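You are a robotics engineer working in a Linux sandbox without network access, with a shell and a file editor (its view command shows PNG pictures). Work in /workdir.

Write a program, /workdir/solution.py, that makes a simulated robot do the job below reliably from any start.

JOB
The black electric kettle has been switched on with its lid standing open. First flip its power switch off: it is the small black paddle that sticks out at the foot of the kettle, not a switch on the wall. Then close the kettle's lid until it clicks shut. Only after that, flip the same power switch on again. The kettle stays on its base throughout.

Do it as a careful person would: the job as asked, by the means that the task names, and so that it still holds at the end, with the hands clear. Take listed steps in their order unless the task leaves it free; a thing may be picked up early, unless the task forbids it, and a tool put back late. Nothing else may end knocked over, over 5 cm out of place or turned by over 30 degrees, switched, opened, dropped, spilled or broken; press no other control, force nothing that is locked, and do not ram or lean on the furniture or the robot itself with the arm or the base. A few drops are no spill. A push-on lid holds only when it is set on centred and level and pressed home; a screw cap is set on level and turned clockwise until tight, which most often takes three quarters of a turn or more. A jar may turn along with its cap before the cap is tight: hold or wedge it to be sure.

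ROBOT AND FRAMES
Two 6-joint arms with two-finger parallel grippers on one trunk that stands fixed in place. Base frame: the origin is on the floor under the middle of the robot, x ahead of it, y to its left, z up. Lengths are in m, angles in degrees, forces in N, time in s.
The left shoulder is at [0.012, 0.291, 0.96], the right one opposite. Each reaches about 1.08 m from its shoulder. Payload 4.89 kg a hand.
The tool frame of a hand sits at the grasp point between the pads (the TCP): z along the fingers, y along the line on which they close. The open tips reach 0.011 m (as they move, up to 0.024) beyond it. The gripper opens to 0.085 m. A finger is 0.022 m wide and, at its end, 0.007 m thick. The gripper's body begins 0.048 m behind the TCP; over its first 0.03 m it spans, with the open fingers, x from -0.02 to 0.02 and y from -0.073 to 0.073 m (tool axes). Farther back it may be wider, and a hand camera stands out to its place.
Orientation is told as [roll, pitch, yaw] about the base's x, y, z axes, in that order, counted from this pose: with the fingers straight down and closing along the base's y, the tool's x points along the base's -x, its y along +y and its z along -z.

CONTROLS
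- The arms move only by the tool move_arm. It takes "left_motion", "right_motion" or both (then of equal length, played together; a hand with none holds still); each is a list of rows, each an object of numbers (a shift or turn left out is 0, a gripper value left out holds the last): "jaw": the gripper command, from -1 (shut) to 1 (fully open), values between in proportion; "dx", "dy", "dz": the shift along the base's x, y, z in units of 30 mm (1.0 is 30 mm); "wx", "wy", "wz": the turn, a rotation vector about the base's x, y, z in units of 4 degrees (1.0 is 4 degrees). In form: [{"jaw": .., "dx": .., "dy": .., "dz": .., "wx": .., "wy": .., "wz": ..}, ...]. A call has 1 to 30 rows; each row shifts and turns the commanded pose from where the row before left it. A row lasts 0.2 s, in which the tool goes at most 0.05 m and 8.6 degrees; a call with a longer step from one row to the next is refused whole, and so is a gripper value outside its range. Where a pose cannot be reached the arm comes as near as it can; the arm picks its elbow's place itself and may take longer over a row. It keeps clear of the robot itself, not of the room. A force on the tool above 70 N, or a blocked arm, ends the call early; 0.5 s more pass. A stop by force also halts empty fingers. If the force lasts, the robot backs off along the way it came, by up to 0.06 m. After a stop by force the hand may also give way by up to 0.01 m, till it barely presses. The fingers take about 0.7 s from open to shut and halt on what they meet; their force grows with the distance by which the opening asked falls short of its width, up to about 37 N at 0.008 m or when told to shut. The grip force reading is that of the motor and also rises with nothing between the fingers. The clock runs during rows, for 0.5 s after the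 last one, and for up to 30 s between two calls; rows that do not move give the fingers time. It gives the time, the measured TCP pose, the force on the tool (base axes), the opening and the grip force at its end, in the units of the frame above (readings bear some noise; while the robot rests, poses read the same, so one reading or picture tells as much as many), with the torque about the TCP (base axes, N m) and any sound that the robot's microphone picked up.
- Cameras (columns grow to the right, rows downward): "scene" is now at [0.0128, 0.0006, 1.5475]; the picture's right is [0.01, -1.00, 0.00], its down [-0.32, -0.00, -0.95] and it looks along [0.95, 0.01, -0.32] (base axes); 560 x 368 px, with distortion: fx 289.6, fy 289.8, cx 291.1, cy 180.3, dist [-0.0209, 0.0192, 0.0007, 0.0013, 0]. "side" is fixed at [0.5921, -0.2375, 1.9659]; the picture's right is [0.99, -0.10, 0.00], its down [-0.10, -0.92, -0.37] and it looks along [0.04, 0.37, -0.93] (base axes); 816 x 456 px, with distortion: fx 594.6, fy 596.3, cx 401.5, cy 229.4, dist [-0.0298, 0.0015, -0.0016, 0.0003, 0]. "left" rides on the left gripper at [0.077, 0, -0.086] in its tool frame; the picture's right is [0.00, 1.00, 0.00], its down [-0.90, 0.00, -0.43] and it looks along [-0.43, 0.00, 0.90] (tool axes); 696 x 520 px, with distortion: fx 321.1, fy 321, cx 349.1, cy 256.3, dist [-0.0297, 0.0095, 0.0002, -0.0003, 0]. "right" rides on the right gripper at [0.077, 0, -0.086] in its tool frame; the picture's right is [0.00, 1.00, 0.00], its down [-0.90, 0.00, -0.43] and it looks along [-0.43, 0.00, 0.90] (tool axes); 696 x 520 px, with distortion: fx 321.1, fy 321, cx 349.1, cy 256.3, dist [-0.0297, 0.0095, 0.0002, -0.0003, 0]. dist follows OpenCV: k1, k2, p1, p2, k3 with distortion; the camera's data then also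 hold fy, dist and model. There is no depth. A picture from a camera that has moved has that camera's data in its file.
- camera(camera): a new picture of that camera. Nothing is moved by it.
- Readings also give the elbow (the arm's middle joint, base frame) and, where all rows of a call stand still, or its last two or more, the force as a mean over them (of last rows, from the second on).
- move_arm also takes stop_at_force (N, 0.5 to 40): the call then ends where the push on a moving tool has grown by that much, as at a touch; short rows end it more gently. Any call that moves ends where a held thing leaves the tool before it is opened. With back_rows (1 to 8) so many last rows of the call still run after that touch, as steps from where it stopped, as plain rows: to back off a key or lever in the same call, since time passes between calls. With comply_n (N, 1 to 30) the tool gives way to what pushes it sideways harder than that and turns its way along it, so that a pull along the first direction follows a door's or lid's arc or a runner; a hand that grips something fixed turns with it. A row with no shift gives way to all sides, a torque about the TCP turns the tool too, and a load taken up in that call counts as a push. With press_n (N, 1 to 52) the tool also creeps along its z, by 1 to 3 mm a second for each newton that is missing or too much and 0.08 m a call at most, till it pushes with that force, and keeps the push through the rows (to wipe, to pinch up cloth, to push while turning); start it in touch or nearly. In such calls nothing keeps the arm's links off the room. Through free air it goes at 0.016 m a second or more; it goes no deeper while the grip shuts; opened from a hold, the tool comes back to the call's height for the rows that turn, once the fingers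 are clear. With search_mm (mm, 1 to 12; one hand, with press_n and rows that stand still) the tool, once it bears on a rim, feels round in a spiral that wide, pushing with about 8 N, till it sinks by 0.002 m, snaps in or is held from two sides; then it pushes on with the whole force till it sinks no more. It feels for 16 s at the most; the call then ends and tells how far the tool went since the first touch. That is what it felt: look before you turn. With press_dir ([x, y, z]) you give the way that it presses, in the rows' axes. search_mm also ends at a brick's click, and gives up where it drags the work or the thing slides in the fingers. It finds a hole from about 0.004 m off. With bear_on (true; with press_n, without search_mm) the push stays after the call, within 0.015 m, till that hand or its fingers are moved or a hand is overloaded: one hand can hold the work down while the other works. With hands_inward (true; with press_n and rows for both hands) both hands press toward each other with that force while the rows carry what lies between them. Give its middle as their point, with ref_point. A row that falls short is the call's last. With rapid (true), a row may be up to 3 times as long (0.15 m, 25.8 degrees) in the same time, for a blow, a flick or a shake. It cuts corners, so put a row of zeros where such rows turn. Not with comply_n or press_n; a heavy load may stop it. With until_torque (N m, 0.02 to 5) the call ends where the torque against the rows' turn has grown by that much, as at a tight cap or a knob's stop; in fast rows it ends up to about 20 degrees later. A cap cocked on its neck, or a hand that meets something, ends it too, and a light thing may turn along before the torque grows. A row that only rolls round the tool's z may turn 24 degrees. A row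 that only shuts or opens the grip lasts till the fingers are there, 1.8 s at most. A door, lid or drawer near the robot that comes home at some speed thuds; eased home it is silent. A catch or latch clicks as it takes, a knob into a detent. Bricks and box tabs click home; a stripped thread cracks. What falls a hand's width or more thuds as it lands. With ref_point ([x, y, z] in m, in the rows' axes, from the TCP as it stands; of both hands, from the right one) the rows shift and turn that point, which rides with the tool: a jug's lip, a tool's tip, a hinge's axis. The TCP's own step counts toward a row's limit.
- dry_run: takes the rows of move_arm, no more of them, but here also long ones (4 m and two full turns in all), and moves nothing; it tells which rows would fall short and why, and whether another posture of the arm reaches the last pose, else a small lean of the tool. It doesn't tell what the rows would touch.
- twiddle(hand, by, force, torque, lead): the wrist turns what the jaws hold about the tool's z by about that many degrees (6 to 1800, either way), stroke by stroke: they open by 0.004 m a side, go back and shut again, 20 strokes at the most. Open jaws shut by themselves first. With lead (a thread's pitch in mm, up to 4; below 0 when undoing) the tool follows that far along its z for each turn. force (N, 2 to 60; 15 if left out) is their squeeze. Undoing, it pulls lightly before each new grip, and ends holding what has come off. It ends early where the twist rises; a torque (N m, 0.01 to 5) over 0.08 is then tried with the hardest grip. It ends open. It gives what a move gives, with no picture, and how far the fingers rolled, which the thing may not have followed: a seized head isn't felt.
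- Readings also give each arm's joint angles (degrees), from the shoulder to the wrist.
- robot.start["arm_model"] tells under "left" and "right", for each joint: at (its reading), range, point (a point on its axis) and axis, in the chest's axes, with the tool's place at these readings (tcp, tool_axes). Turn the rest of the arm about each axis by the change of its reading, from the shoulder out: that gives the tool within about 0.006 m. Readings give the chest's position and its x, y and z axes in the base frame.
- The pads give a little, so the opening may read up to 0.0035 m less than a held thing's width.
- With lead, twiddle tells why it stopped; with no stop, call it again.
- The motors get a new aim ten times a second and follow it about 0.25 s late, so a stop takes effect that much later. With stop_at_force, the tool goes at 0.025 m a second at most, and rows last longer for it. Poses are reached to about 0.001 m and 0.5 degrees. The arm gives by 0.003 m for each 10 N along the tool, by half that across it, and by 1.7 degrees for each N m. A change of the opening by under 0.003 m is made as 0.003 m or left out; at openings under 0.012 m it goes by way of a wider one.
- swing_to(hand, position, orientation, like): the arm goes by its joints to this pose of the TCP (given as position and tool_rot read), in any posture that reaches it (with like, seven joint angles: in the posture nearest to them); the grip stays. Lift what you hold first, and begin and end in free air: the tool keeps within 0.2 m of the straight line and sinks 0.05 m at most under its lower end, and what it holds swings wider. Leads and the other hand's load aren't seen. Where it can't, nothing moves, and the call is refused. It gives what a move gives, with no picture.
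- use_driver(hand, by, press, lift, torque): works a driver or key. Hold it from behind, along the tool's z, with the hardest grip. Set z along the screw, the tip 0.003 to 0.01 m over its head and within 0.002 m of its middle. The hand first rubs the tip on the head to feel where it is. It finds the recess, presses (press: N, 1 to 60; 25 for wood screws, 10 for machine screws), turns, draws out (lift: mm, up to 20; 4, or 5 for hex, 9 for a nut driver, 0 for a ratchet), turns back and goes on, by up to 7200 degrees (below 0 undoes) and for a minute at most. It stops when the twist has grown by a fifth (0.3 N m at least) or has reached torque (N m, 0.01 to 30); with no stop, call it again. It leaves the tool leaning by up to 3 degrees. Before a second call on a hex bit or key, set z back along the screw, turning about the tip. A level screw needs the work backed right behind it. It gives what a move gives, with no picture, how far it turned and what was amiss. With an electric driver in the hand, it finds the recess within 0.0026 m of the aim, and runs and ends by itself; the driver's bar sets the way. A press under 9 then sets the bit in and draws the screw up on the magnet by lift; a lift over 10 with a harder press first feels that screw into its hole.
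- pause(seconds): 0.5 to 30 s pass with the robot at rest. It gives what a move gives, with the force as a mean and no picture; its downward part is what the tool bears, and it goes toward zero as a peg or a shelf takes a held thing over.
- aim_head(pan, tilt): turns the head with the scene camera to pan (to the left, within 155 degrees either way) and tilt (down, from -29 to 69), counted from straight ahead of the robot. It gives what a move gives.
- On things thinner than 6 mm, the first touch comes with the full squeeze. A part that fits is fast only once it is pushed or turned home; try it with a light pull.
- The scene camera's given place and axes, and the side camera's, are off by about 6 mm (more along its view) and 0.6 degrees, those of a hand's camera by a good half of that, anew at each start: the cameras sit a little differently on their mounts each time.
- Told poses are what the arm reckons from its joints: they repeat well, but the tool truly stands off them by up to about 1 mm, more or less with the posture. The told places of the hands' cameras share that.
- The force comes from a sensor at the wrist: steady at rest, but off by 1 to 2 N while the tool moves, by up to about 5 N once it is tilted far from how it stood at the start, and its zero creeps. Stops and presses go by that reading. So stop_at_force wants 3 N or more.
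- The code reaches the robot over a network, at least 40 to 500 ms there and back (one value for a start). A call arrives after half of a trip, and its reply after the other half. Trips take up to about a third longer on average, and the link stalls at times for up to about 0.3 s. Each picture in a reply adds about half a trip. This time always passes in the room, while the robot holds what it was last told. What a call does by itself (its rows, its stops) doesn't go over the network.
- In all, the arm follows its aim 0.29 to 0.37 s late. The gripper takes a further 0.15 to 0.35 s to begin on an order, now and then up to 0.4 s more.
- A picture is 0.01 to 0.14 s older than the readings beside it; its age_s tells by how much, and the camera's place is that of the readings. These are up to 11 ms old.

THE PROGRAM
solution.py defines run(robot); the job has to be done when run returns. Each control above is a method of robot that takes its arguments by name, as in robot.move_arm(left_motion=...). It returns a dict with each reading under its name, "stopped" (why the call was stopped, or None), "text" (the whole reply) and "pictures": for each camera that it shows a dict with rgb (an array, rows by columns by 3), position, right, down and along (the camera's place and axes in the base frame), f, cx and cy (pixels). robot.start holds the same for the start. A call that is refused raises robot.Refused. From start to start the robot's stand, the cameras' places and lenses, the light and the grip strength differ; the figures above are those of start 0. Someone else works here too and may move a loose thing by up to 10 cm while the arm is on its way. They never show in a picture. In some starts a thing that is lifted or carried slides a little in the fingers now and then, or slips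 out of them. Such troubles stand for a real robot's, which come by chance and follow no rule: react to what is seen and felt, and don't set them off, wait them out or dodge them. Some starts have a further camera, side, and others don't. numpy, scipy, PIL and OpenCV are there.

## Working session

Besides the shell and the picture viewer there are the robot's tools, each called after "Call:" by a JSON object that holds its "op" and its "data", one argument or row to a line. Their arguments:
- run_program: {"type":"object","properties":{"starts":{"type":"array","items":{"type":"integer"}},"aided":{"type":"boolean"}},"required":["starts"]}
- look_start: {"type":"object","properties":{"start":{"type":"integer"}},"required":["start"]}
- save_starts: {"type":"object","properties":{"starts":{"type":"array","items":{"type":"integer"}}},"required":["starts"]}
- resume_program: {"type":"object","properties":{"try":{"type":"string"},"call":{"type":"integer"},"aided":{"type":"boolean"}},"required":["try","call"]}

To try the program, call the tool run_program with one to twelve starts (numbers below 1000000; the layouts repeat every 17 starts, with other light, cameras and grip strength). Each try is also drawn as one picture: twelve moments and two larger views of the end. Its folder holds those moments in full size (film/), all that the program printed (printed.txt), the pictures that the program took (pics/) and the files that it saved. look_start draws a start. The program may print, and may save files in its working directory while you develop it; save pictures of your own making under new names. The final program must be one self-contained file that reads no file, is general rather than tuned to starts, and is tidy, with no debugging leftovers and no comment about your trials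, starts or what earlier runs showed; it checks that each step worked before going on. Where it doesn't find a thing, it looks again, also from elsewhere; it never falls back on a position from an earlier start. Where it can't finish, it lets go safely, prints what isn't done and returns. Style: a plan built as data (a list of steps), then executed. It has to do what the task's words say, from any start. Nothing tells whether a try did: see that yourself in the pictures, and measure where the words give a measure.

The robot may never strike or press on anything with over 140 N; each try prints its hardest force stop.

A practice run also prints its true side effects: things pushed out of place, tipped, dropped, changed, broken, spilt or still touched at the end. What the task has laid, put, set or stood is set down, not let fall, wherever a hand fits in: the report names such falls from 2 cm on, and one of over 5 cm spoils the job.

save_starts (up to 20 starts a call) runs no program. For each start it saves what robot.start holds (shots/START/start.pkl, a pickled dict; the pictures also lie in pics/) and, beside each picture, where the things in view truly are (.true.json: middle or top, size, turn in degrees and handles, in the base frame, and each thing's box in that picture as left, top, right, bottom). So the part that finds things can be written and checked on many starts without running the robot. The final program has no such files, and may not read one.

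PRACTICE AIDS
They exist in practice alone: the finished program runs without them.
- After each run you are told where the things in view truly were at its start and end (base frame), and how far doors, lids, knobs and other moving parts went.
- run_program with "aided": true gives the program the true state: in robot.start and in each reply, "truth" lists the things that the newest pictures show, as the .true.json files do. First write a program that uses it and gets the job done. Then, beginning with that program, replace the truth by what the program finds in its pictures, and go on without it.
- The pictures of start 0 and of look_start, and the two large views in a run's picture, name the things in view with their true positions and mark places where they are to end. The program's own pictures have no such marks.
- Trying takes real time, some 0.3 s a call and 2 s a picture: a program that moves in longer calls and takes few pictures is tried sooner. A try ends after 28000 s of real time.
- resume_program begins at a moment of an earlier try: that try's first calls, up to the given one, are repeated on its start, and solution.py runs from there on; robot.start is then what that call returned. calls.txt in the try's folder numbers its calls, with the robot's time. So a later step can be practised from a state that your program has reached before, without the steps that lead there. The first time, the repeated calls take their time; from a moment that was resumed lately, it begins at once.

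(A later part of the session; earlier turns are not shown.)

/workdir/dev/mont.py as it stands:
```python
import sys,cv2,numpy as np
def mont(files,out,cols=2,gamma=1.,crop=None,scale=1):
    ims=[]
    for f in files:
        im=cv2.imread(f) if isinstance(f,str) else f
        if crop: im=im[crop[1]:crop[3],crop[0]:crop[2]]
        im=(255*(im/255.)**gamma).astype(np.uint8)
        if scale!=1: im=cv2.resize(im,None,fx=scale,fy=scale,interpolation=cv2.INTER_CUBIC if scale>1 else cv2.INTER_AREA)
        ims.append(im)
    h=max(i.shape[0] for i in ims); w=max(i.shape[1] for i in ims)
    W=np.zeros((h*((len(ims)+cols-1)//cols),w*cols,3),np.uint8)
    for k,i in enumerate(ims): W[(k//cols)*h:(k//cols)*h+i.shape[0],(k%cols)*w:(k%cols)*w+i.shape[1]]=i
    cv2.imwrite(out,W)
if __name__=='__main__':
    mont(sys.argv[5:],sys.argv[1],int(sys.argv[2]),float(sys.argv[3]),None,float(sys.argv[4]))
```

```bash
cd /workdir && wc solution.py && cat solution.py
```

```text
  815  4259 35504 solution.py
"""Switch the kettle off, click its lid shut, and switch it on again.

The kettle is found by the lamp on its paddle and measured by fitting a model of its outline to
pictures of the left hand's camera. The left hand pinches the paddle and turns it about its pivot;
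it tips the lid over with the fingertips and presses it home. Lengths are in m, angles in degrees.
"""
import itertools
from collections import namedtuple
from functools import cached_property, partial

import cv2
import numpy as np
from scipy.spatial.transform import Rotation

AHEAD, LEFT, UP = np.eye(3)

# The kettle's shape. Its frame has the origin on its axis at the worktop's level and x towards
# the spout. Rims are given as height and radius.
BASE_FOOT, BASE_TOP = (0.0027, 0.0948), (0.0227, 0.088)
BODY_FOOT, BODY_TOP, COLLAR_TOP = (0.033, 0.0795), (0.2085, 0.0594), (0.2128, 0.0594)
HANDLE_OUT, HANDLE_LEVELS, HANDLE_RADIUS = 0.1263, (0.08, 0.18), 0.0113
HINGE = np.array([-0.0645, 0.0, 0.215])
LID_MIDDLE, LID_RADIUS, LID_LENGTH = 0.061, 0.059, 0.1042
KNOB_TOP, KNOB_RADIUS = np.array([0.0745, 0.0, 0.0275]), 0.010   # in the lid's frame
LID_OPEN = 82.0
PADDLE_BEARING, PIVOT_OUT, PIVOT_LEVEL = 120.0, 0.0745, 0.039
PLATE_SPAN, PLATE_WIDTH, PLATE_THICKNESS, STEM_WIDTH = (0.0258, 0.0542), 0.0263, 0.003, 0.0112
LAMP, LAMP_RADIUS = np.array([0.0365, 0.0, 0.003]), 0.003        # in the paddle's frame
SWITCH_ON, SWITCH_OFF = 14.0, 0.0                                # the paddle's droop

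# The fully open gripper, in its tool frame.
PAD_HALF_WIDTH, PAD_FACE, PAD_TIP = 0.011, 0.0426, 0.012
PAD_SIDE, PAD_SPAN = (0.0442, 0.0494), (-0.0258, 0.0086)
CAMERA_PLACE, CAMERA_LOOK = np.array([0.077, 0.0, -0.086]), np.array([-0.43, 0.0, 0.903])


class NotDone(Exception):
    """A step can't be finished."""


# ---------------------------------------------------------------------------------------- geometry

def unit(vectors):
    return vectors / np.linalg.norm(vectors, axis=-1, keepdims=True)


def turn(axis, degrees):
    """The rotation matrix about an axis, for one angle or for a row of them."""
    return Rotation.from_rotvec(np.multiply.outer(np.radians(degrees), axis)).as_matrix()


def heading(vector):
    return np.degrees(np.arctan2(vector[1], vector[0]))


class Frame(namedtuple("Frame", "origin axes")):
    """A place and three axes (as columns), or a row of such."""

    def point(self, local):
        return self.origin + self.axes @ local

    def local(self, point):
        return (point - self.origin) @ self.axes

    def child(self, frame):
        return Frame(self.point(frame.origin), self.axes @ frame.axes)

    def relative(self, frame):
        return Frame(self.local(frame.origin), self.axes.T @ frame.axes)

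    def shifted(self, by):
        return Frame(self.origin + by, self.axes)


# A fit is a vector: the kettle's place and yaw, the lid's angle, the paddle's droop, how far the
# base lies off the kettle's axis, and the error of the hand camera's mounting (a shift in m and a
# turn in radians, in the camera's axes). Most functions also take a row of fits.
X, Y, Z, YAW, LID, DROOP, BASE_X, BASE_Y, MOUNT_X, MOUNT_Y, MOUNT_Z = range(11)
PLACE, ANGLES, BASE_SHIFT = slice(0, 3), slice(4, 6), slice(6, 8)
MOUNT, MOUNT_SHIFT, MOUNT_TURN = slice(8, 14), slice(8, 11), slice(11, 14)
FIT_SPREAD = np.array([0.01] * 3 + [5.0, 4.0, 1.0] + [0.003] * 2 + [0.003] * 3 + [0.005] * 3)


def kettle_frame(fit):
    return Frame(fit[..., PLACE], turn(UP, fit[..., YAW]))


def base_frame(fit):
    return kettle_frame(fit).shifted(fit[..., BASE_SHIFT] @ [AHEAD, LEFT])


def lid_frame(fit):
    """x from the hinge to the lid's front edge, z out of its top."""
    return kettle_frame(fit).child(Frame(HINGE, turn(LEFT, -fit[..., LID])))


def paddle_frame(fit):
    """x from the pivot to the paddle's end, y along the pivot."""
    bearing = turn(UP, PADDLE_BEARING)
    pivot = bearing @ [PIVOT_OUT, 0.0, PIVOT_LEVEL]
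    return kettle_frame(fit).child(Frame(pivot, bearing @ turn(LEFT, fit[..., DROOP])))


def grid(fit, changes):
    """The row of fits that has every combination of the changes, given as {index: amounts}."""
    combinations = np.array(list(itertools.product(*changes.values())), float)
    fits = np.tile(fit, (len(combinations), 1))
    fits[:, list(changes)] += combinations
    return fits


def steps(reach, step):
    return np.arange(-round(reach / step), round(reach / step) + 1) * step


# ---------------------------------------------------------------------------------------- pictures

EDGE_BINS, FAINT_EDGE, LEAST_AGREEMENT = 8, 0.05, 0.13


class View:
    """A picture with its camera. For a hand's camera, tool is the open gripper in its axes."""

    def __init__(self, picture, tool=None):
        self.rgb = np.asarray(picture["rgb"], np.float32)
        self.eye = np.asarray(picture["position"], float)
        self.axes = np.array([picture["right"], picture["down"], picture["along"]], float)
        self.focal = np.array([picture["f"], picture.get("fy", picture["f"])], np.float32)
        self.centre = np.array([picture["cx"], picture["cy"]], np.float32)
        self.lens = np.asarray(picture.get("dist", np.zeros(5)), np.float32)
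        self.camera = Frame(self.eye, self.axes.T)
        self.tool = tool and self.camera.child(tool)
        self.angles = None      # of the lid and the paddle, once they are measured

    def as_seen(self, fit):
        """The fit with the lid and the paddle as they stood in this picture."""
        fit = fit.copy()
        if self.angles is not None:
            fit[..., ANGLES] = self.angles
        return fit

    def project(self, points, frame, fit):
        """The pixels of points that are given in a frame, with the fit's error of mounting."""
        mount = Rotation.from_rotvec(fit[..., MOUNT_TURN]).as_matrix()
        origin = (frame.origin - self.eye) @ self.axes.T - fit[..., MOUNT_SHIFT]
        axes, origin = (mount @ self.axes @ frame.axes, mount @ origin[..., None])
        seen = np.float32(axes) @ np.float32(points).T + np.float32(origin)
        x, y, depth = np.moveaxis(seen, -2, 0)
        depth = np.maximum(depth, 0.01)
        x, y = x / depth, y / depth
        k1, k2, p1, p2, k3 = self.lens
        r2 = np.minimum(x * x + y * y, 4.0)
        stretch = 1 + r2 * (k1 + r2 * (k2 + r2 * k3)) + 2 * p1 * y + 2 * p2 * x
        (fx, fy), (cx, cy) = self.focal, self.centre
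        return np.stack([(x * stretch + p2 * r2) * fx + cx, (y * stretch + p1 * r2) * fy + cy], -1)

    def rays(self, pixels):
        plain = (np.reshape(pixels, (-1, 1, 2)) - self.centre) / self.focal
        plain = cv2.undistortPoints(plain, np.eye(3), self.lens).reshape(-1, 2)
        return unit(np.c_[plain, np.ones(len(plain))] @ self.axes)

    def cells(self, pixels):
        """Rows and columns of pixels; what lies outside the picture comes onto its border."""
        height, width = self.rgb.shape[:2]
        return (np.clip(pixels[..., 1] + 0.5, 0, height - 1).astype(int),
                np.clip(pixels[..., 0] + 0.5, 0, width - 1).astype(int))

    @cached_property
    def shade(self):
        return cv2.GaussianBlur(np.log(self.rgb + 15.0), (0, 0), 0.9)

    @cached_property
    def edge_maps(self):
        """For each direction, how much more of an edge there is at a pixel than round about."""
        gx, gy = (cv2.Sobel(self.shade, cv2.CV_32F, *d, scale=1 / 8) for d in ((1, 0), (0, 1)))
        xx, yy, xy = (cv2.transform(p, np.ones((1, 3))) for p in (gx * gx, gy * gy, gx * gy))
        scale = 1 / (xx + yy + FAINT_EDGE ** 2)
        maps = []
        for angle in np.arange(EDGE_BINS) * np.pi / EDGE_BINS:
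            c, s = float(np.cos(angle)), float(np.sin(angle))
            edge = (c * c * xx + s * s * yy + 2 * c * s * xy) * scale
            edge = edge * edge * edge
            maps.append(cv2.GaussianBlur(edge, (0, 0), 1.5) - cv2.blur(edge, (21, 21)))
        return np.array(maps)

    @cached_property
    def clear(self):
        """Which pixels lie off the picture's border and aren't covered by the open gripper."""
        boxes = [[(-0.02, 0.02), (-0.073, 0.073), (-0.07, -0.046)]]
        for side in (-1, 1):
            boxes += [[(-0.013, 0.013), (side * 0.040, side * 0.057), (-0.03, 0.014)],
                      [(-0.018, 0.018), (side * 0.039, side * 0.080), (-0.055, -0.02)]]
        clear = np.zeros(self.rgb.shape[:2], np.uint8)
        clear[4:-4, 4:-4] = 1
        for box in boxes:
            pixels = self.project(list(itertools.product(*box)), self.tool, 0 * FIT_SPREAD)
            cv2.fillConvexPoly(clear, cv2.convexHull(pixels.astype(np.int32)), 0)
        return clear > 0


# ---------------------------------------------------------------------------------------- the lamp

def bright_spots(rgb, radius, count):
    """Pixels and contrasts of the most distinct lone bright dots that have a blue glow."""
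    size = 2 * radius + 1
    light = cv2.GaussianBlur(rgb[..., 1] + rgb[..., 2], (0, 0), radius / 6) / 2
    ring = cv2.circle(np.zeros((size, size), np.uint8), (radius, radius), radius, 1)
    around = cv2.dilate(light, ring)
    contrast = (light - around) / (around + 25)
    blue = rgb[..., 2] - rgb[..., 0]
    glow = cv2.GaussianBlur(blue, (0, 0), 0.6 * radius) - cv2.blur(blue, (4 * size + 1,) * 2)
    peak = contrast == cv2.dilate(contrast, np.ones((size, size), np.uint8))
    rows, columns = np.nonzero(peak & (contrast > 0.3) & (glow > 1.0))
    best = np.argsort(-contrast[rows, columns])[:count]
    return np.c_[columns, rows][best].astype(float), contrast[rows, columns][best]


def lamps_near(view, fit, slack):
    """Pixels of what looks like the lit lamp within slack of where the fit has it."""
    paddle = paddle_frame(fit)
    scale = view.focal[0] / np.linalg.norm(paddle.point(LAMP) - view.eye)
    spots = bright_spots(view.rgb, max(4, round(2 * LAMP_RADIUS * scale)), 20)[0]
    return spots[np.linalg.norm(spots - view.project([LAMP], paddle, fit), axis=1) <= slack * scale]


def meeting_point(eyes, rays):
    across = np.eye(3) - rays[:, :, None] * rays[:, None, :]
    return np.linalg.lstsq(across.sum(0), np.einsum("nij,nj->i", across, eyes), rcond=None)[0]


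def lamp_places(views):
    """Places at which three views or more agree on a lamp, the most distinct first."""
    spots = [bright_spots(view.rgb, 4, 8) for view in views]
    seen = [(view.eye, view.rays(pixels), contrasts)
            for view, (pixels, contrasts) in zip(views, spots) if len(pixels)]
    found = {}
    for (eye_a, rays_a, _), (eye_b, rays_b, _) in itertools.combinations(seen, 2):
        for pair in itertools.product(rays_a, rays_b):
            point = meeting_point(np.array([eye_a, eye_b]), np.array(pair))
            agreeing = []
            for number, (eye, rays, _) in enumerate(seen):
                alignment = rays @ unit(point - eye)
                if alignment.max() > np.cos(np.radians(2.5)):
                    agreeing.append((number, int(alignment.argmax())))
            if len(agreeing) >= 3:
                found[tuple(agreeing)] = sum(seen[n][2][k] for n, k in agreeing)
    return [meeting_point(np.array([seen[n][0] for n, _ in agreeing]),
                          np.array([seen[n][1][k] for n, k in agreeing]))
            for agreeing in sorted(found, key=found.get, reverse=True)]


# ------------------------------------------------------------------------------------- the outline

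# A curve is an array of pairs: a point on an expected edge, and a point a little farther along it.
# An outline gives such a curve for each part, in that part's frame.
OWN_PARTS = ("body", "lid", "paddle")
KETTLE_PARTS = ("base",) + OWN_PARTS


def line(start, end, count):
    start, end = np.asarray(start, float), np.asarray(end, float)
    points = start + (np.arange(count)[:, None] + 0.5) / count * (end - start)
    return np.stack([points, points + 0.001 * unit(end - start)], 1)


def arc(centre, radius, first, last, count):
    """Part of a circle about z."""
    angles = np.radians(np.linspace(first, last, count)[:, None] + [0.0, 0.5])
    return centre + radius * np.stack([np.cos(angles), np.sin(angles), 0 * angles], -1)


def near_rim(rim, eye, count=24):
    level, radius = rim
    return arc(UP * level, radius, heading(eye) - 75, heading(eye) + 75, count)


def upright_sides(axis, foot, top, eye, count):
    """The two lines along which an upright tube or cone ends, seen from the eye."""
    to_eye = (eye - axis) * [1, 1, 0]
    for side in (-1, 1):
        ends = []
        for level, radius in (foot, top):
            grazing = np.degrees(np.arccos(min(radius / np.linalg.norm(to_eye), 0.9)))
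            ends.append(axis + UP * level + radius * turn(UP, side * grazing) @ unit(to_eye))
        yield line(*ends, count)


def beside_handle(curve, eye):
    """The part of a curve on the body that the handle doesn't hide."""
    to_handle, to_points = (-AHEAD * HANDLE_OUT - eye)[:2], (curve[:, 0] - eye)[:, :2]
    aside = np.abs(unit(to_points) @ [to_handle[1], -to_handle[0]])
    return curve[(aside > HANDLE_RADIUS + 0.002) | (to_points @ to_handle < to_handle @ to_handle)]


def body_curves(eye):
    for curve in (near_rim(BODY_FOOT, eye), *upright_sides(0 * UP, BODY_FOOT, BODY_TOP, eye, 24)):
        yield beside_handle(curve, eye)
    yield from (near_rim(BODY_TOP, eye, 16), near_rim(COLLAR_TOP, eye, 16))
    handle = [(level, HANDLE_RADIUS) for level in HANDLE_LEVELS]
    yield from upright_sides(-AHEAD * HANDLE_OUT, *handle, eye, 18)


def box_sides(span, width, eye, counts):
    """The edges of a piece of the paddle at which it ends, seen from the eye; counts by axis."""
    bounds = np.c_[span, [-width / 2, width / 2], [-PLATE_THICKNESS / 2, PLATE_THICKNESS / 2]]
    facing = np.array([eye < bounds[0], eye > bounds[1]])
    for (along, count), i, j in itertools.product(enumerate(counts), (0, 1), (0, 1)):
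        a, b = (along + 1) % 3, (along + 2) % 3
        if facing[i, a] != facing[j, b]:
            ends = bounds.copy()
            ends[:, a], ends[:, b] = bounds[i, a], bounds[j, b]
            yield line(*ends, count)


def paddle_curves(eye):
    yield from box_sides(PLATE_SPAN, PLATE_WIDTH, eye, (8, 8))
    yield from box_sides((0.005, PLATE_SPAN[0]), STEM_WIDTH, eye, (6,))


def lid_curves():
    cut = np.arccos((LID_LENGTH - LID_MIDDLE) / LID_RADIUS)
    chord = LID_RADIUS * np.sin(cut)
    yield arc(AHEAD * LID_MIDDLE, LID_RADIUS, np.degrees(cut), 360 - np.degrees(cut), 48)
    yield line([LID_LENGTH, -chord, 0.0], [LID_LENGTH, chord, 0.0], 12)
    yield arc(KNOB_TOP, KNOB_RADIUS, 0, 330, 12)


def finger_curves():
    (root, tip), x = PAD_SPAN, PAD_HALF_WIDTH
    for side in (-1, 1):
        face, inner, outer = side * np.array([PAD_FACE, *PAD_SIDE])
        corners = [[x, inner, tip], [x, outer, tip], [x, outer, root], [x, inner, root]]
        yield from map(line, corners, corners[1:] + corners[:1], (5, 10, 5, 10))
        yield line([-0.8 * x, face, PAD_TIP], [0.8 * x, face, PAD_TIP], 6)
< truncated lines 336-444 >
...etter(["lid"], *({LID: row - fit[LID]} for row in np.arange(110).reshape(-1, 10)))
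    return refine(views, fit)


def mount_from_fingers(views):
    """The shift of the hand camera's mounting, as the fingers in its pictures show it."""
    across = steps(0.009, 0.00075)
    fits = grid(0 * FIT_SPREAD, {MOUNT_X: across, MOUNT_Y: across, MOUNT_Z: steps(0.012, 0.0015)})
    return best_fits(views, [fits], ["fingers"])[0][MOUNT]


def guesses_at_lamp(view, fit):
    """Rows of fits that put the lamp where the view shows one, near where this fit has it."""
    eye = view.eye + fit[MOUNT_SHIFT] @ view.axes
    distances = np.linalg.norm(paddle_frame(fit).point(LAMP) - eye) + steps(0.11, 0.005)
    for pixel in lamps_near(view, fit, 0.14)[:3]:
        ray = view.rays(pixel)[0]
        for yaw in heading(-ray) - PADDLE_BEARING + steps(90, 15):
            fits = grid(fit, {YAW: yaw - fit[YAW] + steps(7.5, 1.5),
                              DROOP: [SWITCH_ON - fit[DROOP]], X: 0 * distances})
            lamps = eye + np.resize(distances, len(fits))[:, None] * ray
            fits[:, PLACE] += lamps - paddle_frame(fits).point(LAMP)
            yield fits


def guesses_around(fit):
    """Rows of fits for a kettle that has been pushed about on the worktop."""
    for yaw in steps(30, 3):
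        yield grid(fit, {X: steps(0.12, 0.003), Y: steps(0.12, 0.003), YAW: [yaw]})


# ------------------------------------------------------------------------------------------- hands

OPEN, NARROW, SHUT = 1.0, 0.15, -1.0      # jaw commands; NARROW straddles the paddle and the knob
ROW_SHIFT, ROW_TURN, MOST_ROWS = 0.048, 8.4, 30
SHOULDER, REACH = np.array([0.012, 0.291, 0.96]), 1.08


def hand_axes(azimuth, dip):
    """The fingers point towards the azimuth and dip below the level; the camera is underneath."""
    return turn(UP, azimuth) @ turn(LEFT, dip - 90) @ np.diag([-1.0, 1.0, -1.0])


def difference(start, end):
    twist = Rotation.from_matrix(end.axes @ start.axes.T).as_rotvec(degrees=True)
    return end.origin - start.origin, twist


def rows_for(shift, twist, row_shift=ROW_SHIFT):
    count = int(max(np.linalg.norm(shift) / row_shift, np.linalg.norm(twist) / ROW_TURN)) + 1
    amounts = np.r_[shift / 0.03, twist / 4] / count
    return [dict(zip(("dx", "dy", "dz", "wx", "wy", "wz"), amounts.tolist()))] * count


class Hand:
    def __init__(self, robot, side):
        self.robot, self.side = robot, side
        self.reply = robot.start
        self.clicks = 0

    def reading(self, name):
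        return np.array(self.reply[f"{self.side}_{name}"])

    @property
    def pose(self):
        turned = Rotation.from_euler("xyz", self.reading("tool_rot"), degrees=True).as_matrix()
        return Frame(self.reading("position"), turned @ hand_axes(0, 90))

    def is_at(self, pose):
        shift, twist = difference(self.pose, pose)
        return np.linalg.norm(shift) < 0.006 and np.linalg.norm(twist) < 3

    def play(self, rows, **options):
        """Run the rows; gives the reason if they were stopped."""
        for first in range(0, len(rows), MOST_ROWS):
            motion = {f"{self.side}_motion": rows[first:first + MOST_ROWS]}
            self.reply = self.robot.move_arm(**motion, **options)
            self.clicks += any(text.startswith("heard") and "click" in text
                               for text in self.reply["text"].splitlines())
            if self.reply["stopped"]:
                break
        return self.reply["stopped"]

    def rows_along(self, poses, jaw):
        return [dict(row, jaw=jaw) for start, end in zip([self.pose] + poses, poses)
                for row in rows_for(*difference(start, end))]

    def go(self, poses, jaw=OPEN, **options):
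        """Go through the poses and come to rest at the last."""
        stopped = self.play(self.rows_along(poses, jaw) + [{}], **options)
        if stopped:
            raise NotDone(f"the {self.side} hand was stopped: {stopped}")
        if not self.is_at(poses[-1]):
            raise NotDone(f"the {self.side} hand didn't get there")

    def rise(self, height, row_shift=ROW_SHIFT, **options):
        """Move the commanded pose straight up, or down for a height below zero."""
        return self.play(rows_for(height * UP, np.zeros(3), row_shift) + [{}, {}], **options)


# ------------------------------------------------------------------------------------------- poses

def viewpoint(target, azimuth):
    """The pose in which the hand's camera has a whole kettle around the target in its picture."""
    axes = hand_axes(azimuth, 45)
    return Frame(target - axes @ (0.36 * CAMERA_LOOK + CAMERA_PLACE), axes)


def pinch_pose(fit, standoff=0.0):
    """The pads on either side of the paddle's plate, clear of the base and of the worktop."""
    axes = hand_axes(180, 69)
    return paddle_frame(fit).child(Frame(0.044 * AHEAD - (0.010 + standoff) * axes[:, 2], axes))


def lid_pose(fit, angle):
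    """The fingertips on either side of the knob of a lid that stands at about this angle."""
    axes = hand_axes(0, np.interp(angle, [10, 100], [50, 28]))
    tips = HINGE + turn(LEFT, -angle) @ (0.078 * AHEAD)
    return kettle_frame(fit).child(Frame(tips - 0.02 * axes[:, 2], axes))


# ----------------------------------------------------------------------------------------- the job

class Job:
    """What is known about the kettle, and where the work stands."""

    def __init__(self, robot):
        self.robot = robot
        self.left, self.right = Hand(robot, "left"), Hand(robot, "right")
        self.tool = View(robot.start["pictures"]["left"]).camera.relative(self.left.pose)
        self.fit, self.found = None, False
        self.views = []         # the last ones since the kettle was touched
        self.way_out = []       # the poses by which the left hand gets clear
        self.latched = False
        self.heated = 0.0       # for so many seconds the water has been heated

    def picture(self):
        return View(self.robot.camera(camera="left")["pictures"]["left"], self.tool)

    def accept(self, views, fit):
        """Take the fit if the last view bears it out."""
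        if not borne_out(views[-1], fit):
            return False
        views[-1].angles = fit[ANGLES]
        self.fit, self.found, self.views = fit, True, views[-2:]
        return True

    def measure(self):
        views = self.views + [self.picture()]
        if not self.accept(views, fit_nearby(views, self.fit)):
            raise NotDone("the picture doesn't show the kettle where it was")

    def switch_position(self):
        """How the switch stood in the last picture, by both its paddle and its lamp."""
        drooping = self.fit[DROOP] > (SWITCH_ON + SWITCH_OFF) / 2
        if drooping != (len(lamps_near(self.views[-1], self.fit, 0.008)) > 0):
            raise NotDone("the paddle and its lamp don't agree")
        return SWITCH_ON if drooping else SWITCH_OFF

    def viewpoint(self, bearing):
        """The viewpoint at which the hand points along this bearing of the kettle."""
        return viewpoint(self.fit[PLACE] + 0.165 * UP, self.fit[YAW] + bearing)

    def way_round(self, bearing):
        """Viewpoints that lead round the kettle from where the hand is."""
        sweep = (self.fit[YAW] + bearing - heading(self.left.pose.axes[:, 2]) + 180) % 360 - 180
        to_go = np.linspace(sweep, 0, int(abs(sweep) / 45) + 2)[1:]
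        return [self.viewpoint(bearing - angle) for angle in to_go]

    def withdraw(self):
        """Let go, and go back the way that the hand came in."""
        way, self.way_out, self.views = self.way_out, [], []
        if way:
            self.left.play([{"jaw": NARROW}] + self.left.rows_along(way, OPEN) + [{}])


# ------------------------------------------------------------------------------------------- steps

SURVEY = [((0.45, 0.22, 1.25), -15), ((0.44, 0.08, 1.23), -30), ((0.42, 0.34, 1.25), 20)]
WORKTOP_LEVELS = (0.6, 1.05)
FACING_PADDLE, BESIDE_PADDLE, BEHIND_LID = PADDLE_BEARING - 180, PADDLE_BEARING - 140, 0.0
RIGHT_HAND_ASIDE = Frame(np.array([0.30, -0.42, 1.33]), hand_axes(0, 90))
PRESS_STEP, MOST_PRESS, LID_DOWN = 0.002, 48.0, 6.0

# With its lid shut, a kettle trips its own switch as it boils, so water that is close to the boil
# has to rest first. Heat is counted in seconds of heating; a second's rest takes COOLING off it.
SAFE_HEATING, BOILED, COOLING, REST = 15.0, 24.0, 1 / 75, 30.0


def surveys(job):
    """Sets of pictures of the room: the first ones, then with more from other places."""
    views = {name: View(picture) for name, picture in job.robot.start["pictures"].items()}
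    yield list(views.values())
    for place, azimuth in SURVEY:
        job.left.go([Frame(np.array(place), hand_axes(azimuth, 55))])
        job.robot.aim_head(pan=azimuth, tilt=30)
        views[place] = job.picture()
        views["scene"] = View(job.robot.camera(camera="scene")["pictures"]["scene"])
        yield list(views.values())


def leads(job):
    """Rough fits: where the kettle was last seen, then where the cameras agree on its lamp."""
    if job.fit is not None:
        yield job.fit.copy()
    for views in surveys(job):
        places = [place for place in lamp_places(views) if np.linalg.norm(place - SHOULDER) < REACH
                  and WORKTOP_LEVELS[0] < place[2] < WORKTOP_LEVELS[1]]
        if places:
            fit = 0 * FIT_SPREAD
            fit[ANGLES] = LID_OPEN, SWITCH_ON
            fit[PLACE] = places[0] - paddle_frame(fit).point(LAMP)
            yield fit


def guesses(job, view, lead):
    """Likely fits: at a lit lamp and, once the kettle has been seen, all round the lead."""
    yield from best_fits([view], guesses_at_lamp(view, lead), OWN_PARTS)[:3]
    if job.fit is not None:
        yield from best_fits([view], guesses_around(lead), OWN_PARTS)[:3]


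def find_kettle(job):
    pictures = []
    for lead in leads(job):
        lamp = paddle_frame(lead).point(LAMP)
        for aside in (0, -25):
            job.left.go([viewpoint(lamp + 0.16 * UP, heading(lamp - SHOULDER) + aside)])
            view = job.picture()
            pictures.append(view)
            lead[MOUNT] = mount_from_fingers(pictures)
            for guess in guesses(job, view, lead):
                if job.accept([view], fit_nearby([view], guess)):
                    return


def check_found(job):
    if not job.found:
        raise NotDone("no picture shows the kettle")


def push_paddle(hand, pose):
    """Bring the pinched paddle to the pose till it clicks, making up for what the arm gives."""
    clicks = hand.clicks
    for _ in range(3):
        stopped = hand.play(hand.rows_along([pose], SHUT) + [{}], stop_at_force=25)
        if stopped or hand.clicks > clicks:
            return


def flip_switch(job, position):
    """Pinch the paddle by its sides and turn it about its pivot, unless it already stands so."""
    left = job.left
    job.way_out = [job.viewpoint(FACING_PADDLE), job.viewpoint(BESIDE_PADDLE)]
    left.go(job.way_round(FACING_PADDLE) + [pinch_pose(job.fit, standoff=0.06)])
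    job.measure()
    if job.switch_position() == position:
        return
    job.way_out.insert(0, left.pose)
    left.go([pinch_pose(job.fit)], NARROW, stop_at_force=5)
    left.play([{"jaw": SHUT}])
    if abs(left.reading("width") - PLATE_WIDTH) > 0.005:
        raise NotDone("the fingers missed the paddle")
    job.fit[DROOP] = position
    push_paddle(left, pinch_pose(job.fit))


def switch_off(job):
    flip_switch(job, SWITCH_OFF)
    job.heated = min(job.left.reply["clock"] - job.robot.start["clock"], BOILED)
    job.withdraw()


def switch_on(job):
    while job.heated > SAFE_HEATING:
        job.robot.pause(seconds=REST)
        job.heated -= REST * COOLING
    flip_switch(job, SWITCH_ON)
    job.heated = BOILED
    job.withdraw()


def check_switch(job, position):
    job.measure()
    if job.switch_position() != position:
        raise NotDone("the switch is still the other way")


def make_room(job):
    job.right.play(job.right.rows_along([RIGHT_HAND_ASIDE], OPEN) + [{}])


def check_room(job):
    if not job.right.is_at(RIGHT_HAND_ASIDE):
        raise NotDone("the right hand is still in the way")


def press_lid(hand, clicks):
    """Feel for the lid, press it down step by step till it has clicked, and lift off again."""
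    unloaded, pressed = hand.reading("force")[2], 0.0
    try:
        if not hand.rise(-0.04, PRESS_STEP, stop_at_force=4):
            raise NotDone("the fingers found no lid to press")
        while hand.clicks == clicks:
            if hand.reading("force")[2] - unloaded > MOST_PRESS or pressed > 0.05:
                raise NotDone("the lid doesn't click shut")
            hand.rise(-PRESS_STEP)
            pressed += PRESS_STEP
    finally:
        hand.rise(pressed + 0.025)


def close_lid(job):
    """Tip the lid over along its arc, then press it home."""
    left = job.left
    left.go(job.way_round(BEHIND_LID))
    job.measure()
    if job.latched and job.fit[LID] < LID_DOWN:
        return
    job.latched, clicks = False, left.clicks
    sweep = [lid_pose(job.fit, angle) for angle in np.linspace(max(job.fit[LID], 45) + 28, 25, 18)]
    behind = sweep[0].shifted(-0.06 * kettle_frame(job.fit).axes[:, 0])
    job.way_out = [left.pose]
    left.go([behind], NARROW)
    job.way_out.insert(0, behind)
    left.go(sweep, NARROW, stop_at_force=6)
    press_lid(left, clicks)
    job.latched = True
    job.withdraw()


def check_lid(job):
    job.measure()
    if job.fit[LID] > LID_DOWN:
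        raise NotDone("the lid still stands open")


# ---------------------------------------------------------------------------------------- the plan

Step = namedtuple("Step", "name action check")
FIND = Step("find the kettle", find_kettle, check_found)
PLAN = [
    FIND,
    Step("switch the kettle off", switch_off, partial(check_switch, position=SWITCH_OFF)),
    Step("take the right hand aside", make_room, check_room),
    Step("close the lid", close_lid, check_lid),
    Step("switch the kettle on again", switch_on, partial(check_switch, position=SWITCH_ON)),
]
ATTEMPTS = 3


def carry_out(job, step):
    """Do a step and check it; after trouble get clear, look for the kettle anew and try again."""
    for _ in range(ATTEMPTS):
        try:
            for part in [step] if job.found or step is FIND else [FIND, step]:
                part.action(job)
                part.check(job)
            return True
        except (NotDone, job.robot.Refused) as trouble:
            print(f"Trying to {step.name}: {trouble}.")
            job.withdraw()
            job.found = False
    return False


def run(robot):
    job = Job(robot)
    for number, step in enumerate(PLAN):
        if not carry_out(job, step):
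            print("Not done: " + "; ".join(step.name for step in PLAN[number:]) + ".")
            return
    print("Done: the kettle was switched off, its lid clicked shut, and it is switched on again.")
```

```bash
cd /workdir && cat runs/023_start987653/calls.txt | cut -c1-200; python3 - <<'E'
import sys,glob,cv2
sys.path.insert(0,'dev')
from mont import mont
fs=sorted(glob.glob('runs/023_start987653/pics/*left.png'))[1:]
print(fs)
mont(fs,'pics/last_987653.png',3,0.7,None,0.75)
files=[]
for d in sorted(glob.glob('runs/023_start*')):
    l=sorted(glob.glob(d+'/pics/*left.png'))
    print(d,[x.split('/')[-1][:3] for x in l])
    for f in (l[3],l[5],l[-1]):
        im=cv2.imread(f); cv2.putText(im,d.split('start')[1]+' '+f.split('/')[-1][:3],(10,40),0,1.3,(0,255,255),3); files.append(im)
mont(files,'pics/final2.png',6,0.7,None,0.45)
E
```

```text
1 2.2 s move_arm
2 2.4 s camera
3 5.7 s move_arm
4 5.9 s camera
5 9.5 s move_arm
6 11.8 s move_arm
7 13.3 s move_arm
8 17.3 s move_arm
9 17.5 s camera
10 19.9 s move_arm
11 21.6 s move_arm
12 21.7 s camera
13 23.6 s move_arm
14 31.6 s move_arm
15 34.6 s move_arm
16 36.0 s move_arm
17 37.5 s move_arm
18 38.9 s move_arm
19 40.3 s move_arm
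20 41.8 s move_arm
21 43.2 s move_arm
22 44.6 s move_arm
23 47.3 s move_arm
24 47.5 s camera
25 51.3 s move_arm
26 51.4 s camera
27 55.5 s move_arm
28 57.1 s move_arm
29 57.3 s camera
30 61.8 s move_arm
31 61.9 s camera
32 65.5 s move_arm
33 67.1 s move_arm
34 68.7 s move_arm
35 72.9 s move_arm
36 73.1 s camera
['runs/023_start987653/pics/002_left.png', 'runs/023_start987653/pics/005_left.png', 'runs/023_start987653/pics/012_left.png', 'runs/023_start987653/pics/015_left.png', 'runs/023_start987653/pics/031_left.png', 'runs/023_start987653/pics/034_left.png', 'runs/023_start987653/pics/038_left.png', 'runs/023_start987653/pics/040_left.png', 'runs/023_start987653/pics/047_left.png']
runs/023_start140404 ['000', '002', '005', '012', '015', '029', '031', '038']
runs/023_start272727 ['000', '002', '005', '012', '015', '031', '034', '041']
runs/023_start31337 ['000', '002', '005', '012', '015', '028', '030', '037']
runs/023_start388815 ['000', '002', '005', '012', '015', '028', '030', '037']
runs/023_start48211 ['000', '002', '005', '012', '015', '031', '034', '041']
runs/023_start499001 ['000', '002', '005', '012', '016', '030', '033', '040']
runs/023_start612345 ['000', '002', '005', '012', '015', '031', '034', '041']
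runs/023_start65002 ['000', '002', '005', '012', '015', '030', '033', '040']
runs/023_start750019 ['000', '002', '005', '012', '015', '028', '030', '037']
runs/023_start860860 ['000', '002', '005', '012', '015', '031', '034', '041']
runs/023_start91873 ['000', '002', '005', '012', '015', '030', '033', '040']
runs/023_start987653 ['000', '002', '005', '012', '015', '031', '034', '038', '040', '047']
```

View /workdir/pics/last_987653.png

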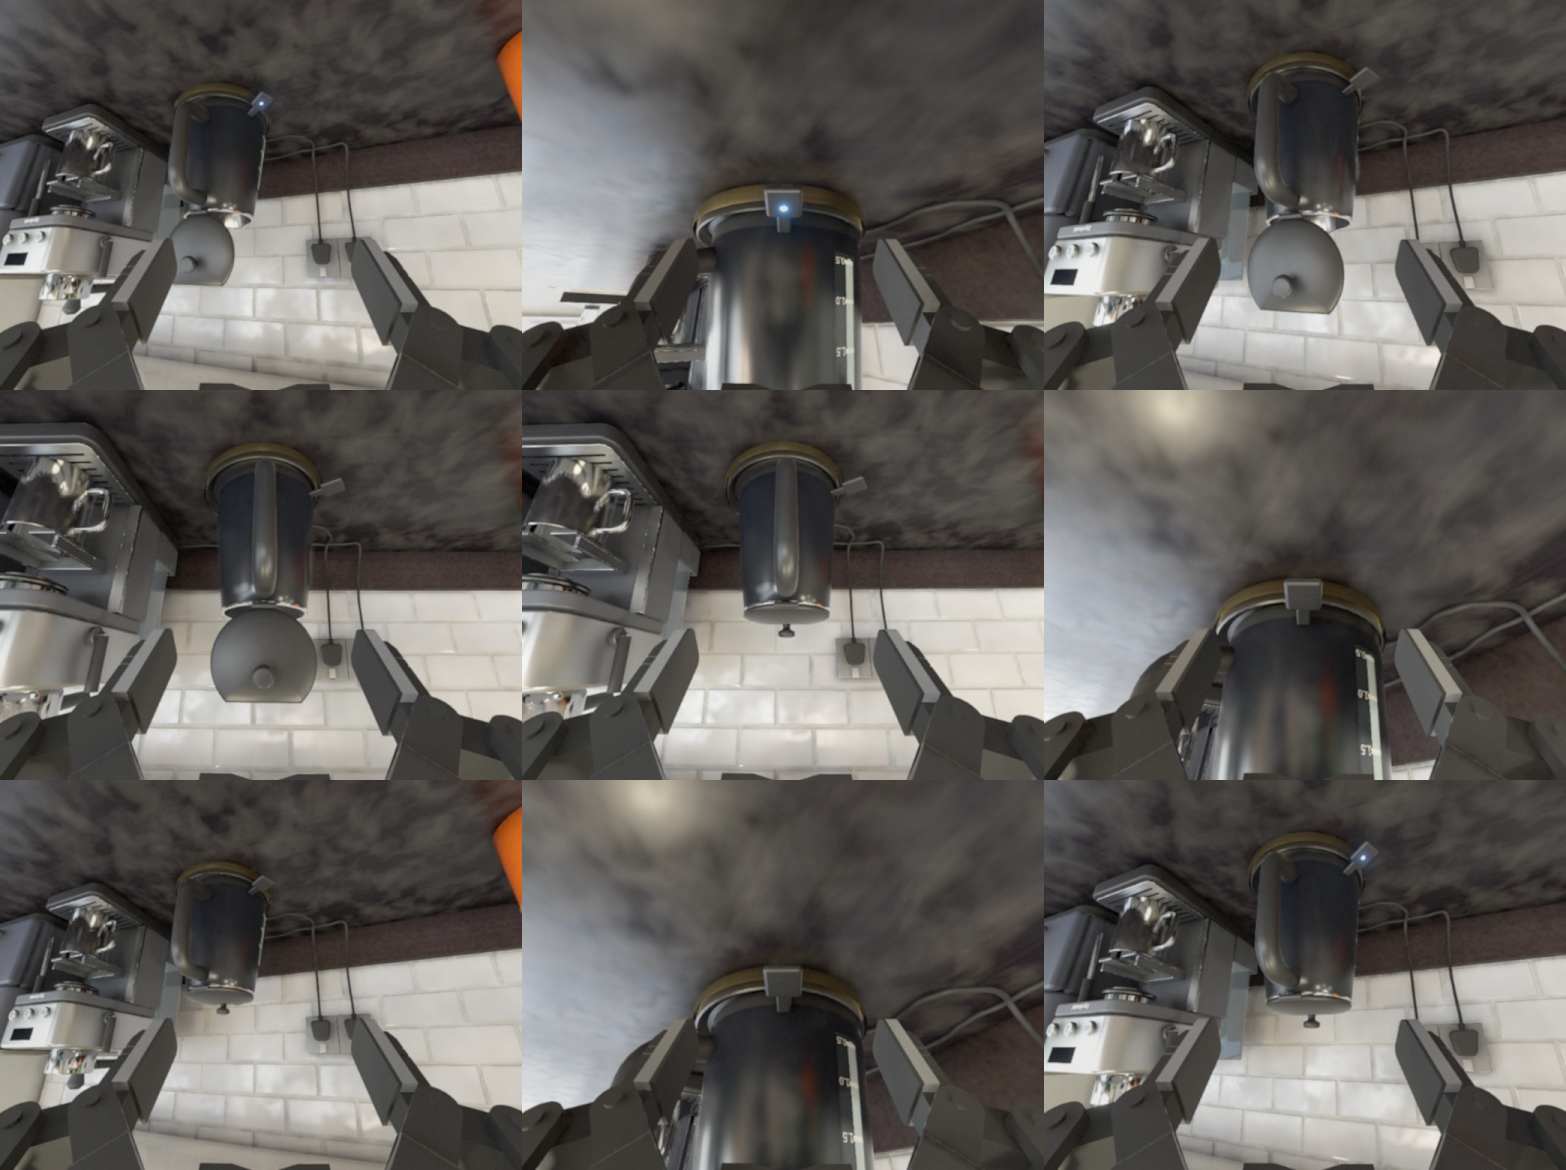

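View /workdir/pics/final2.png

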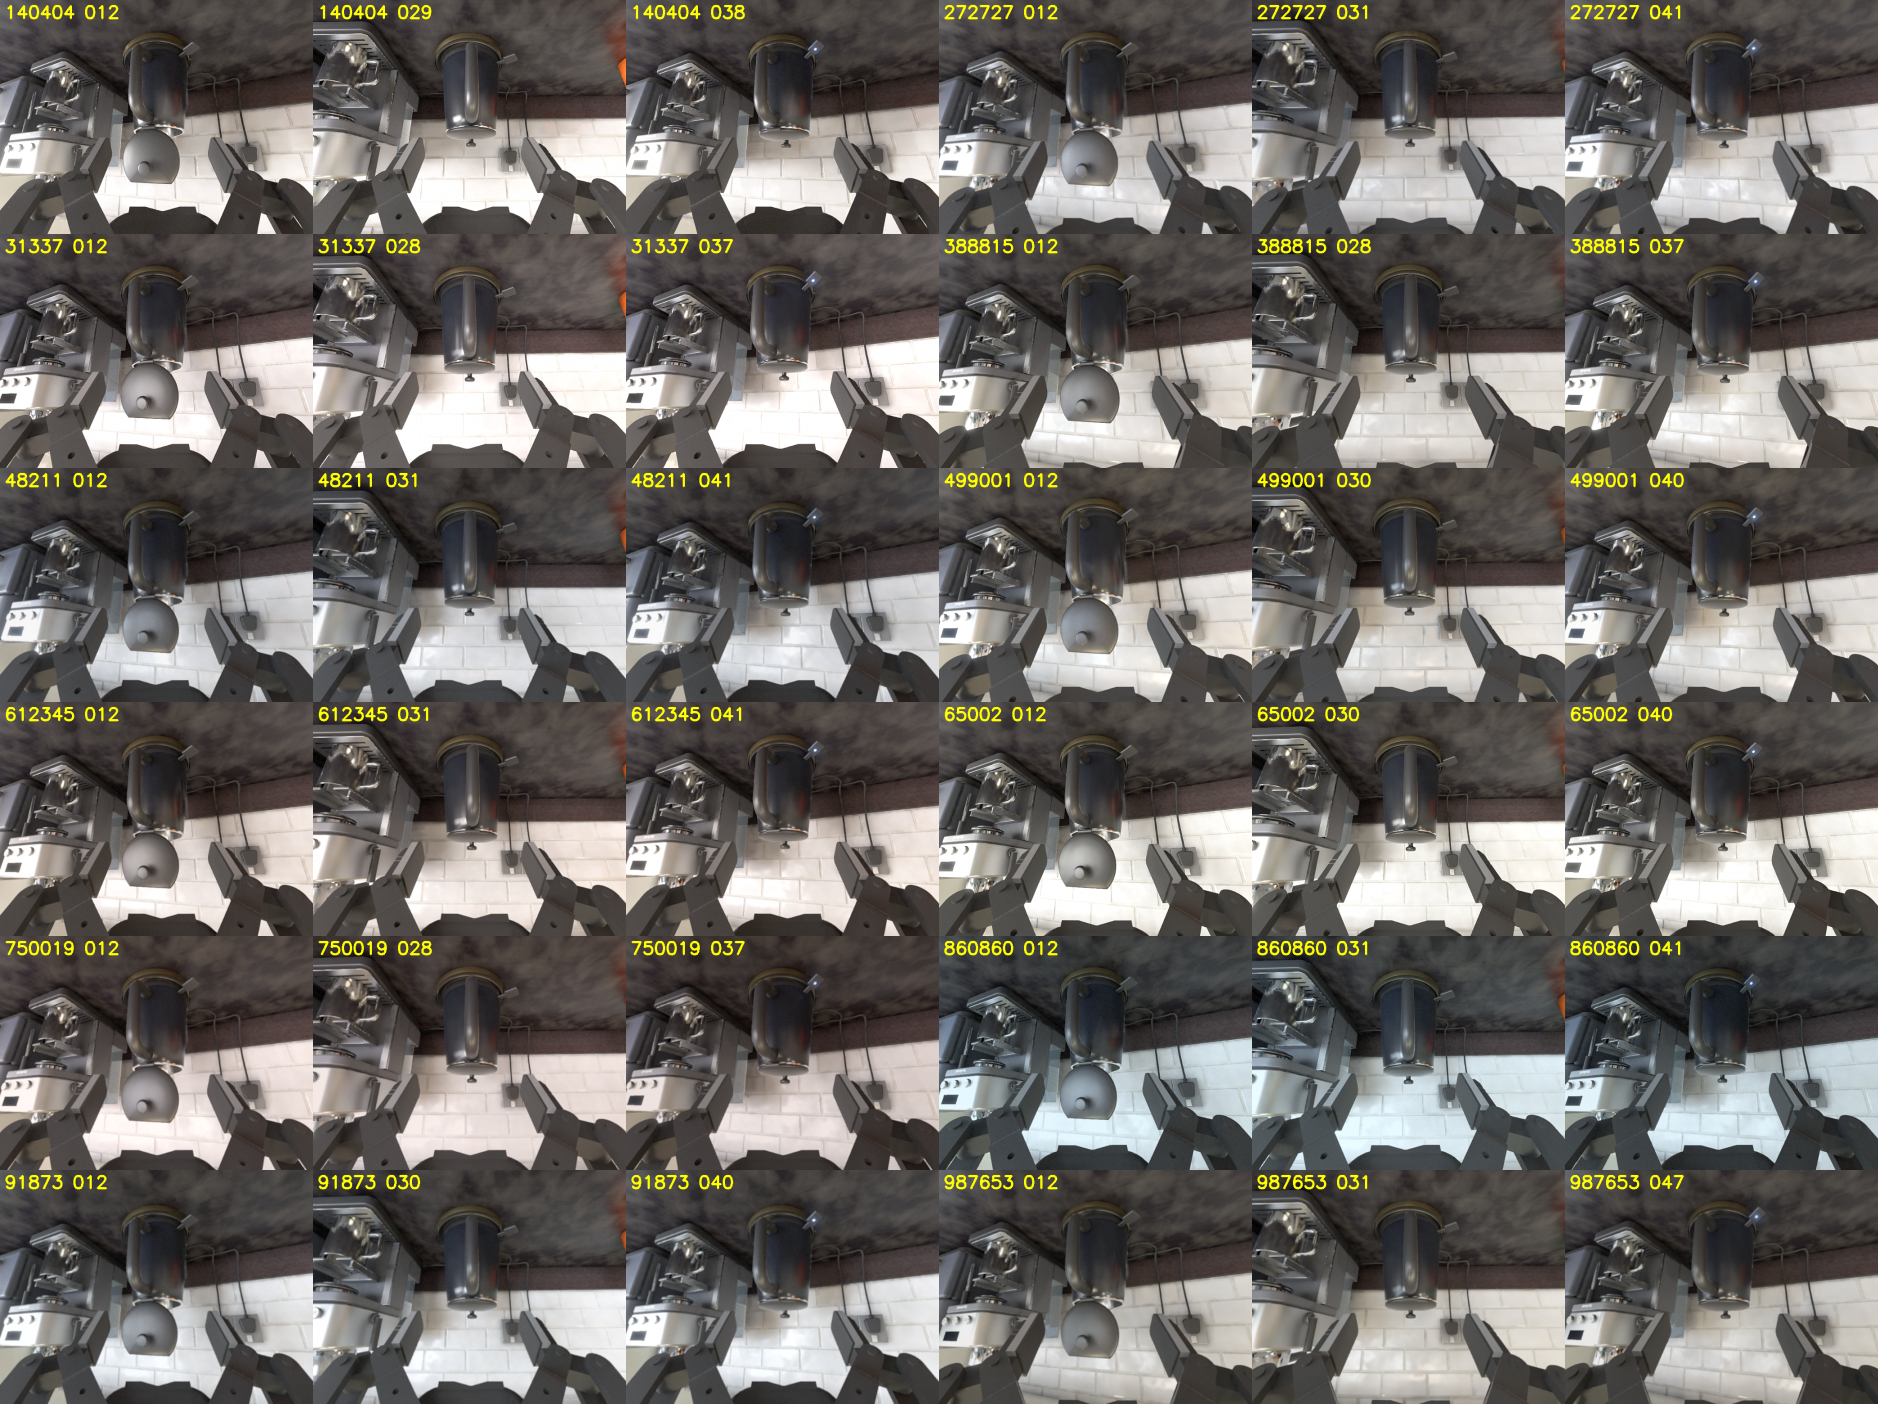

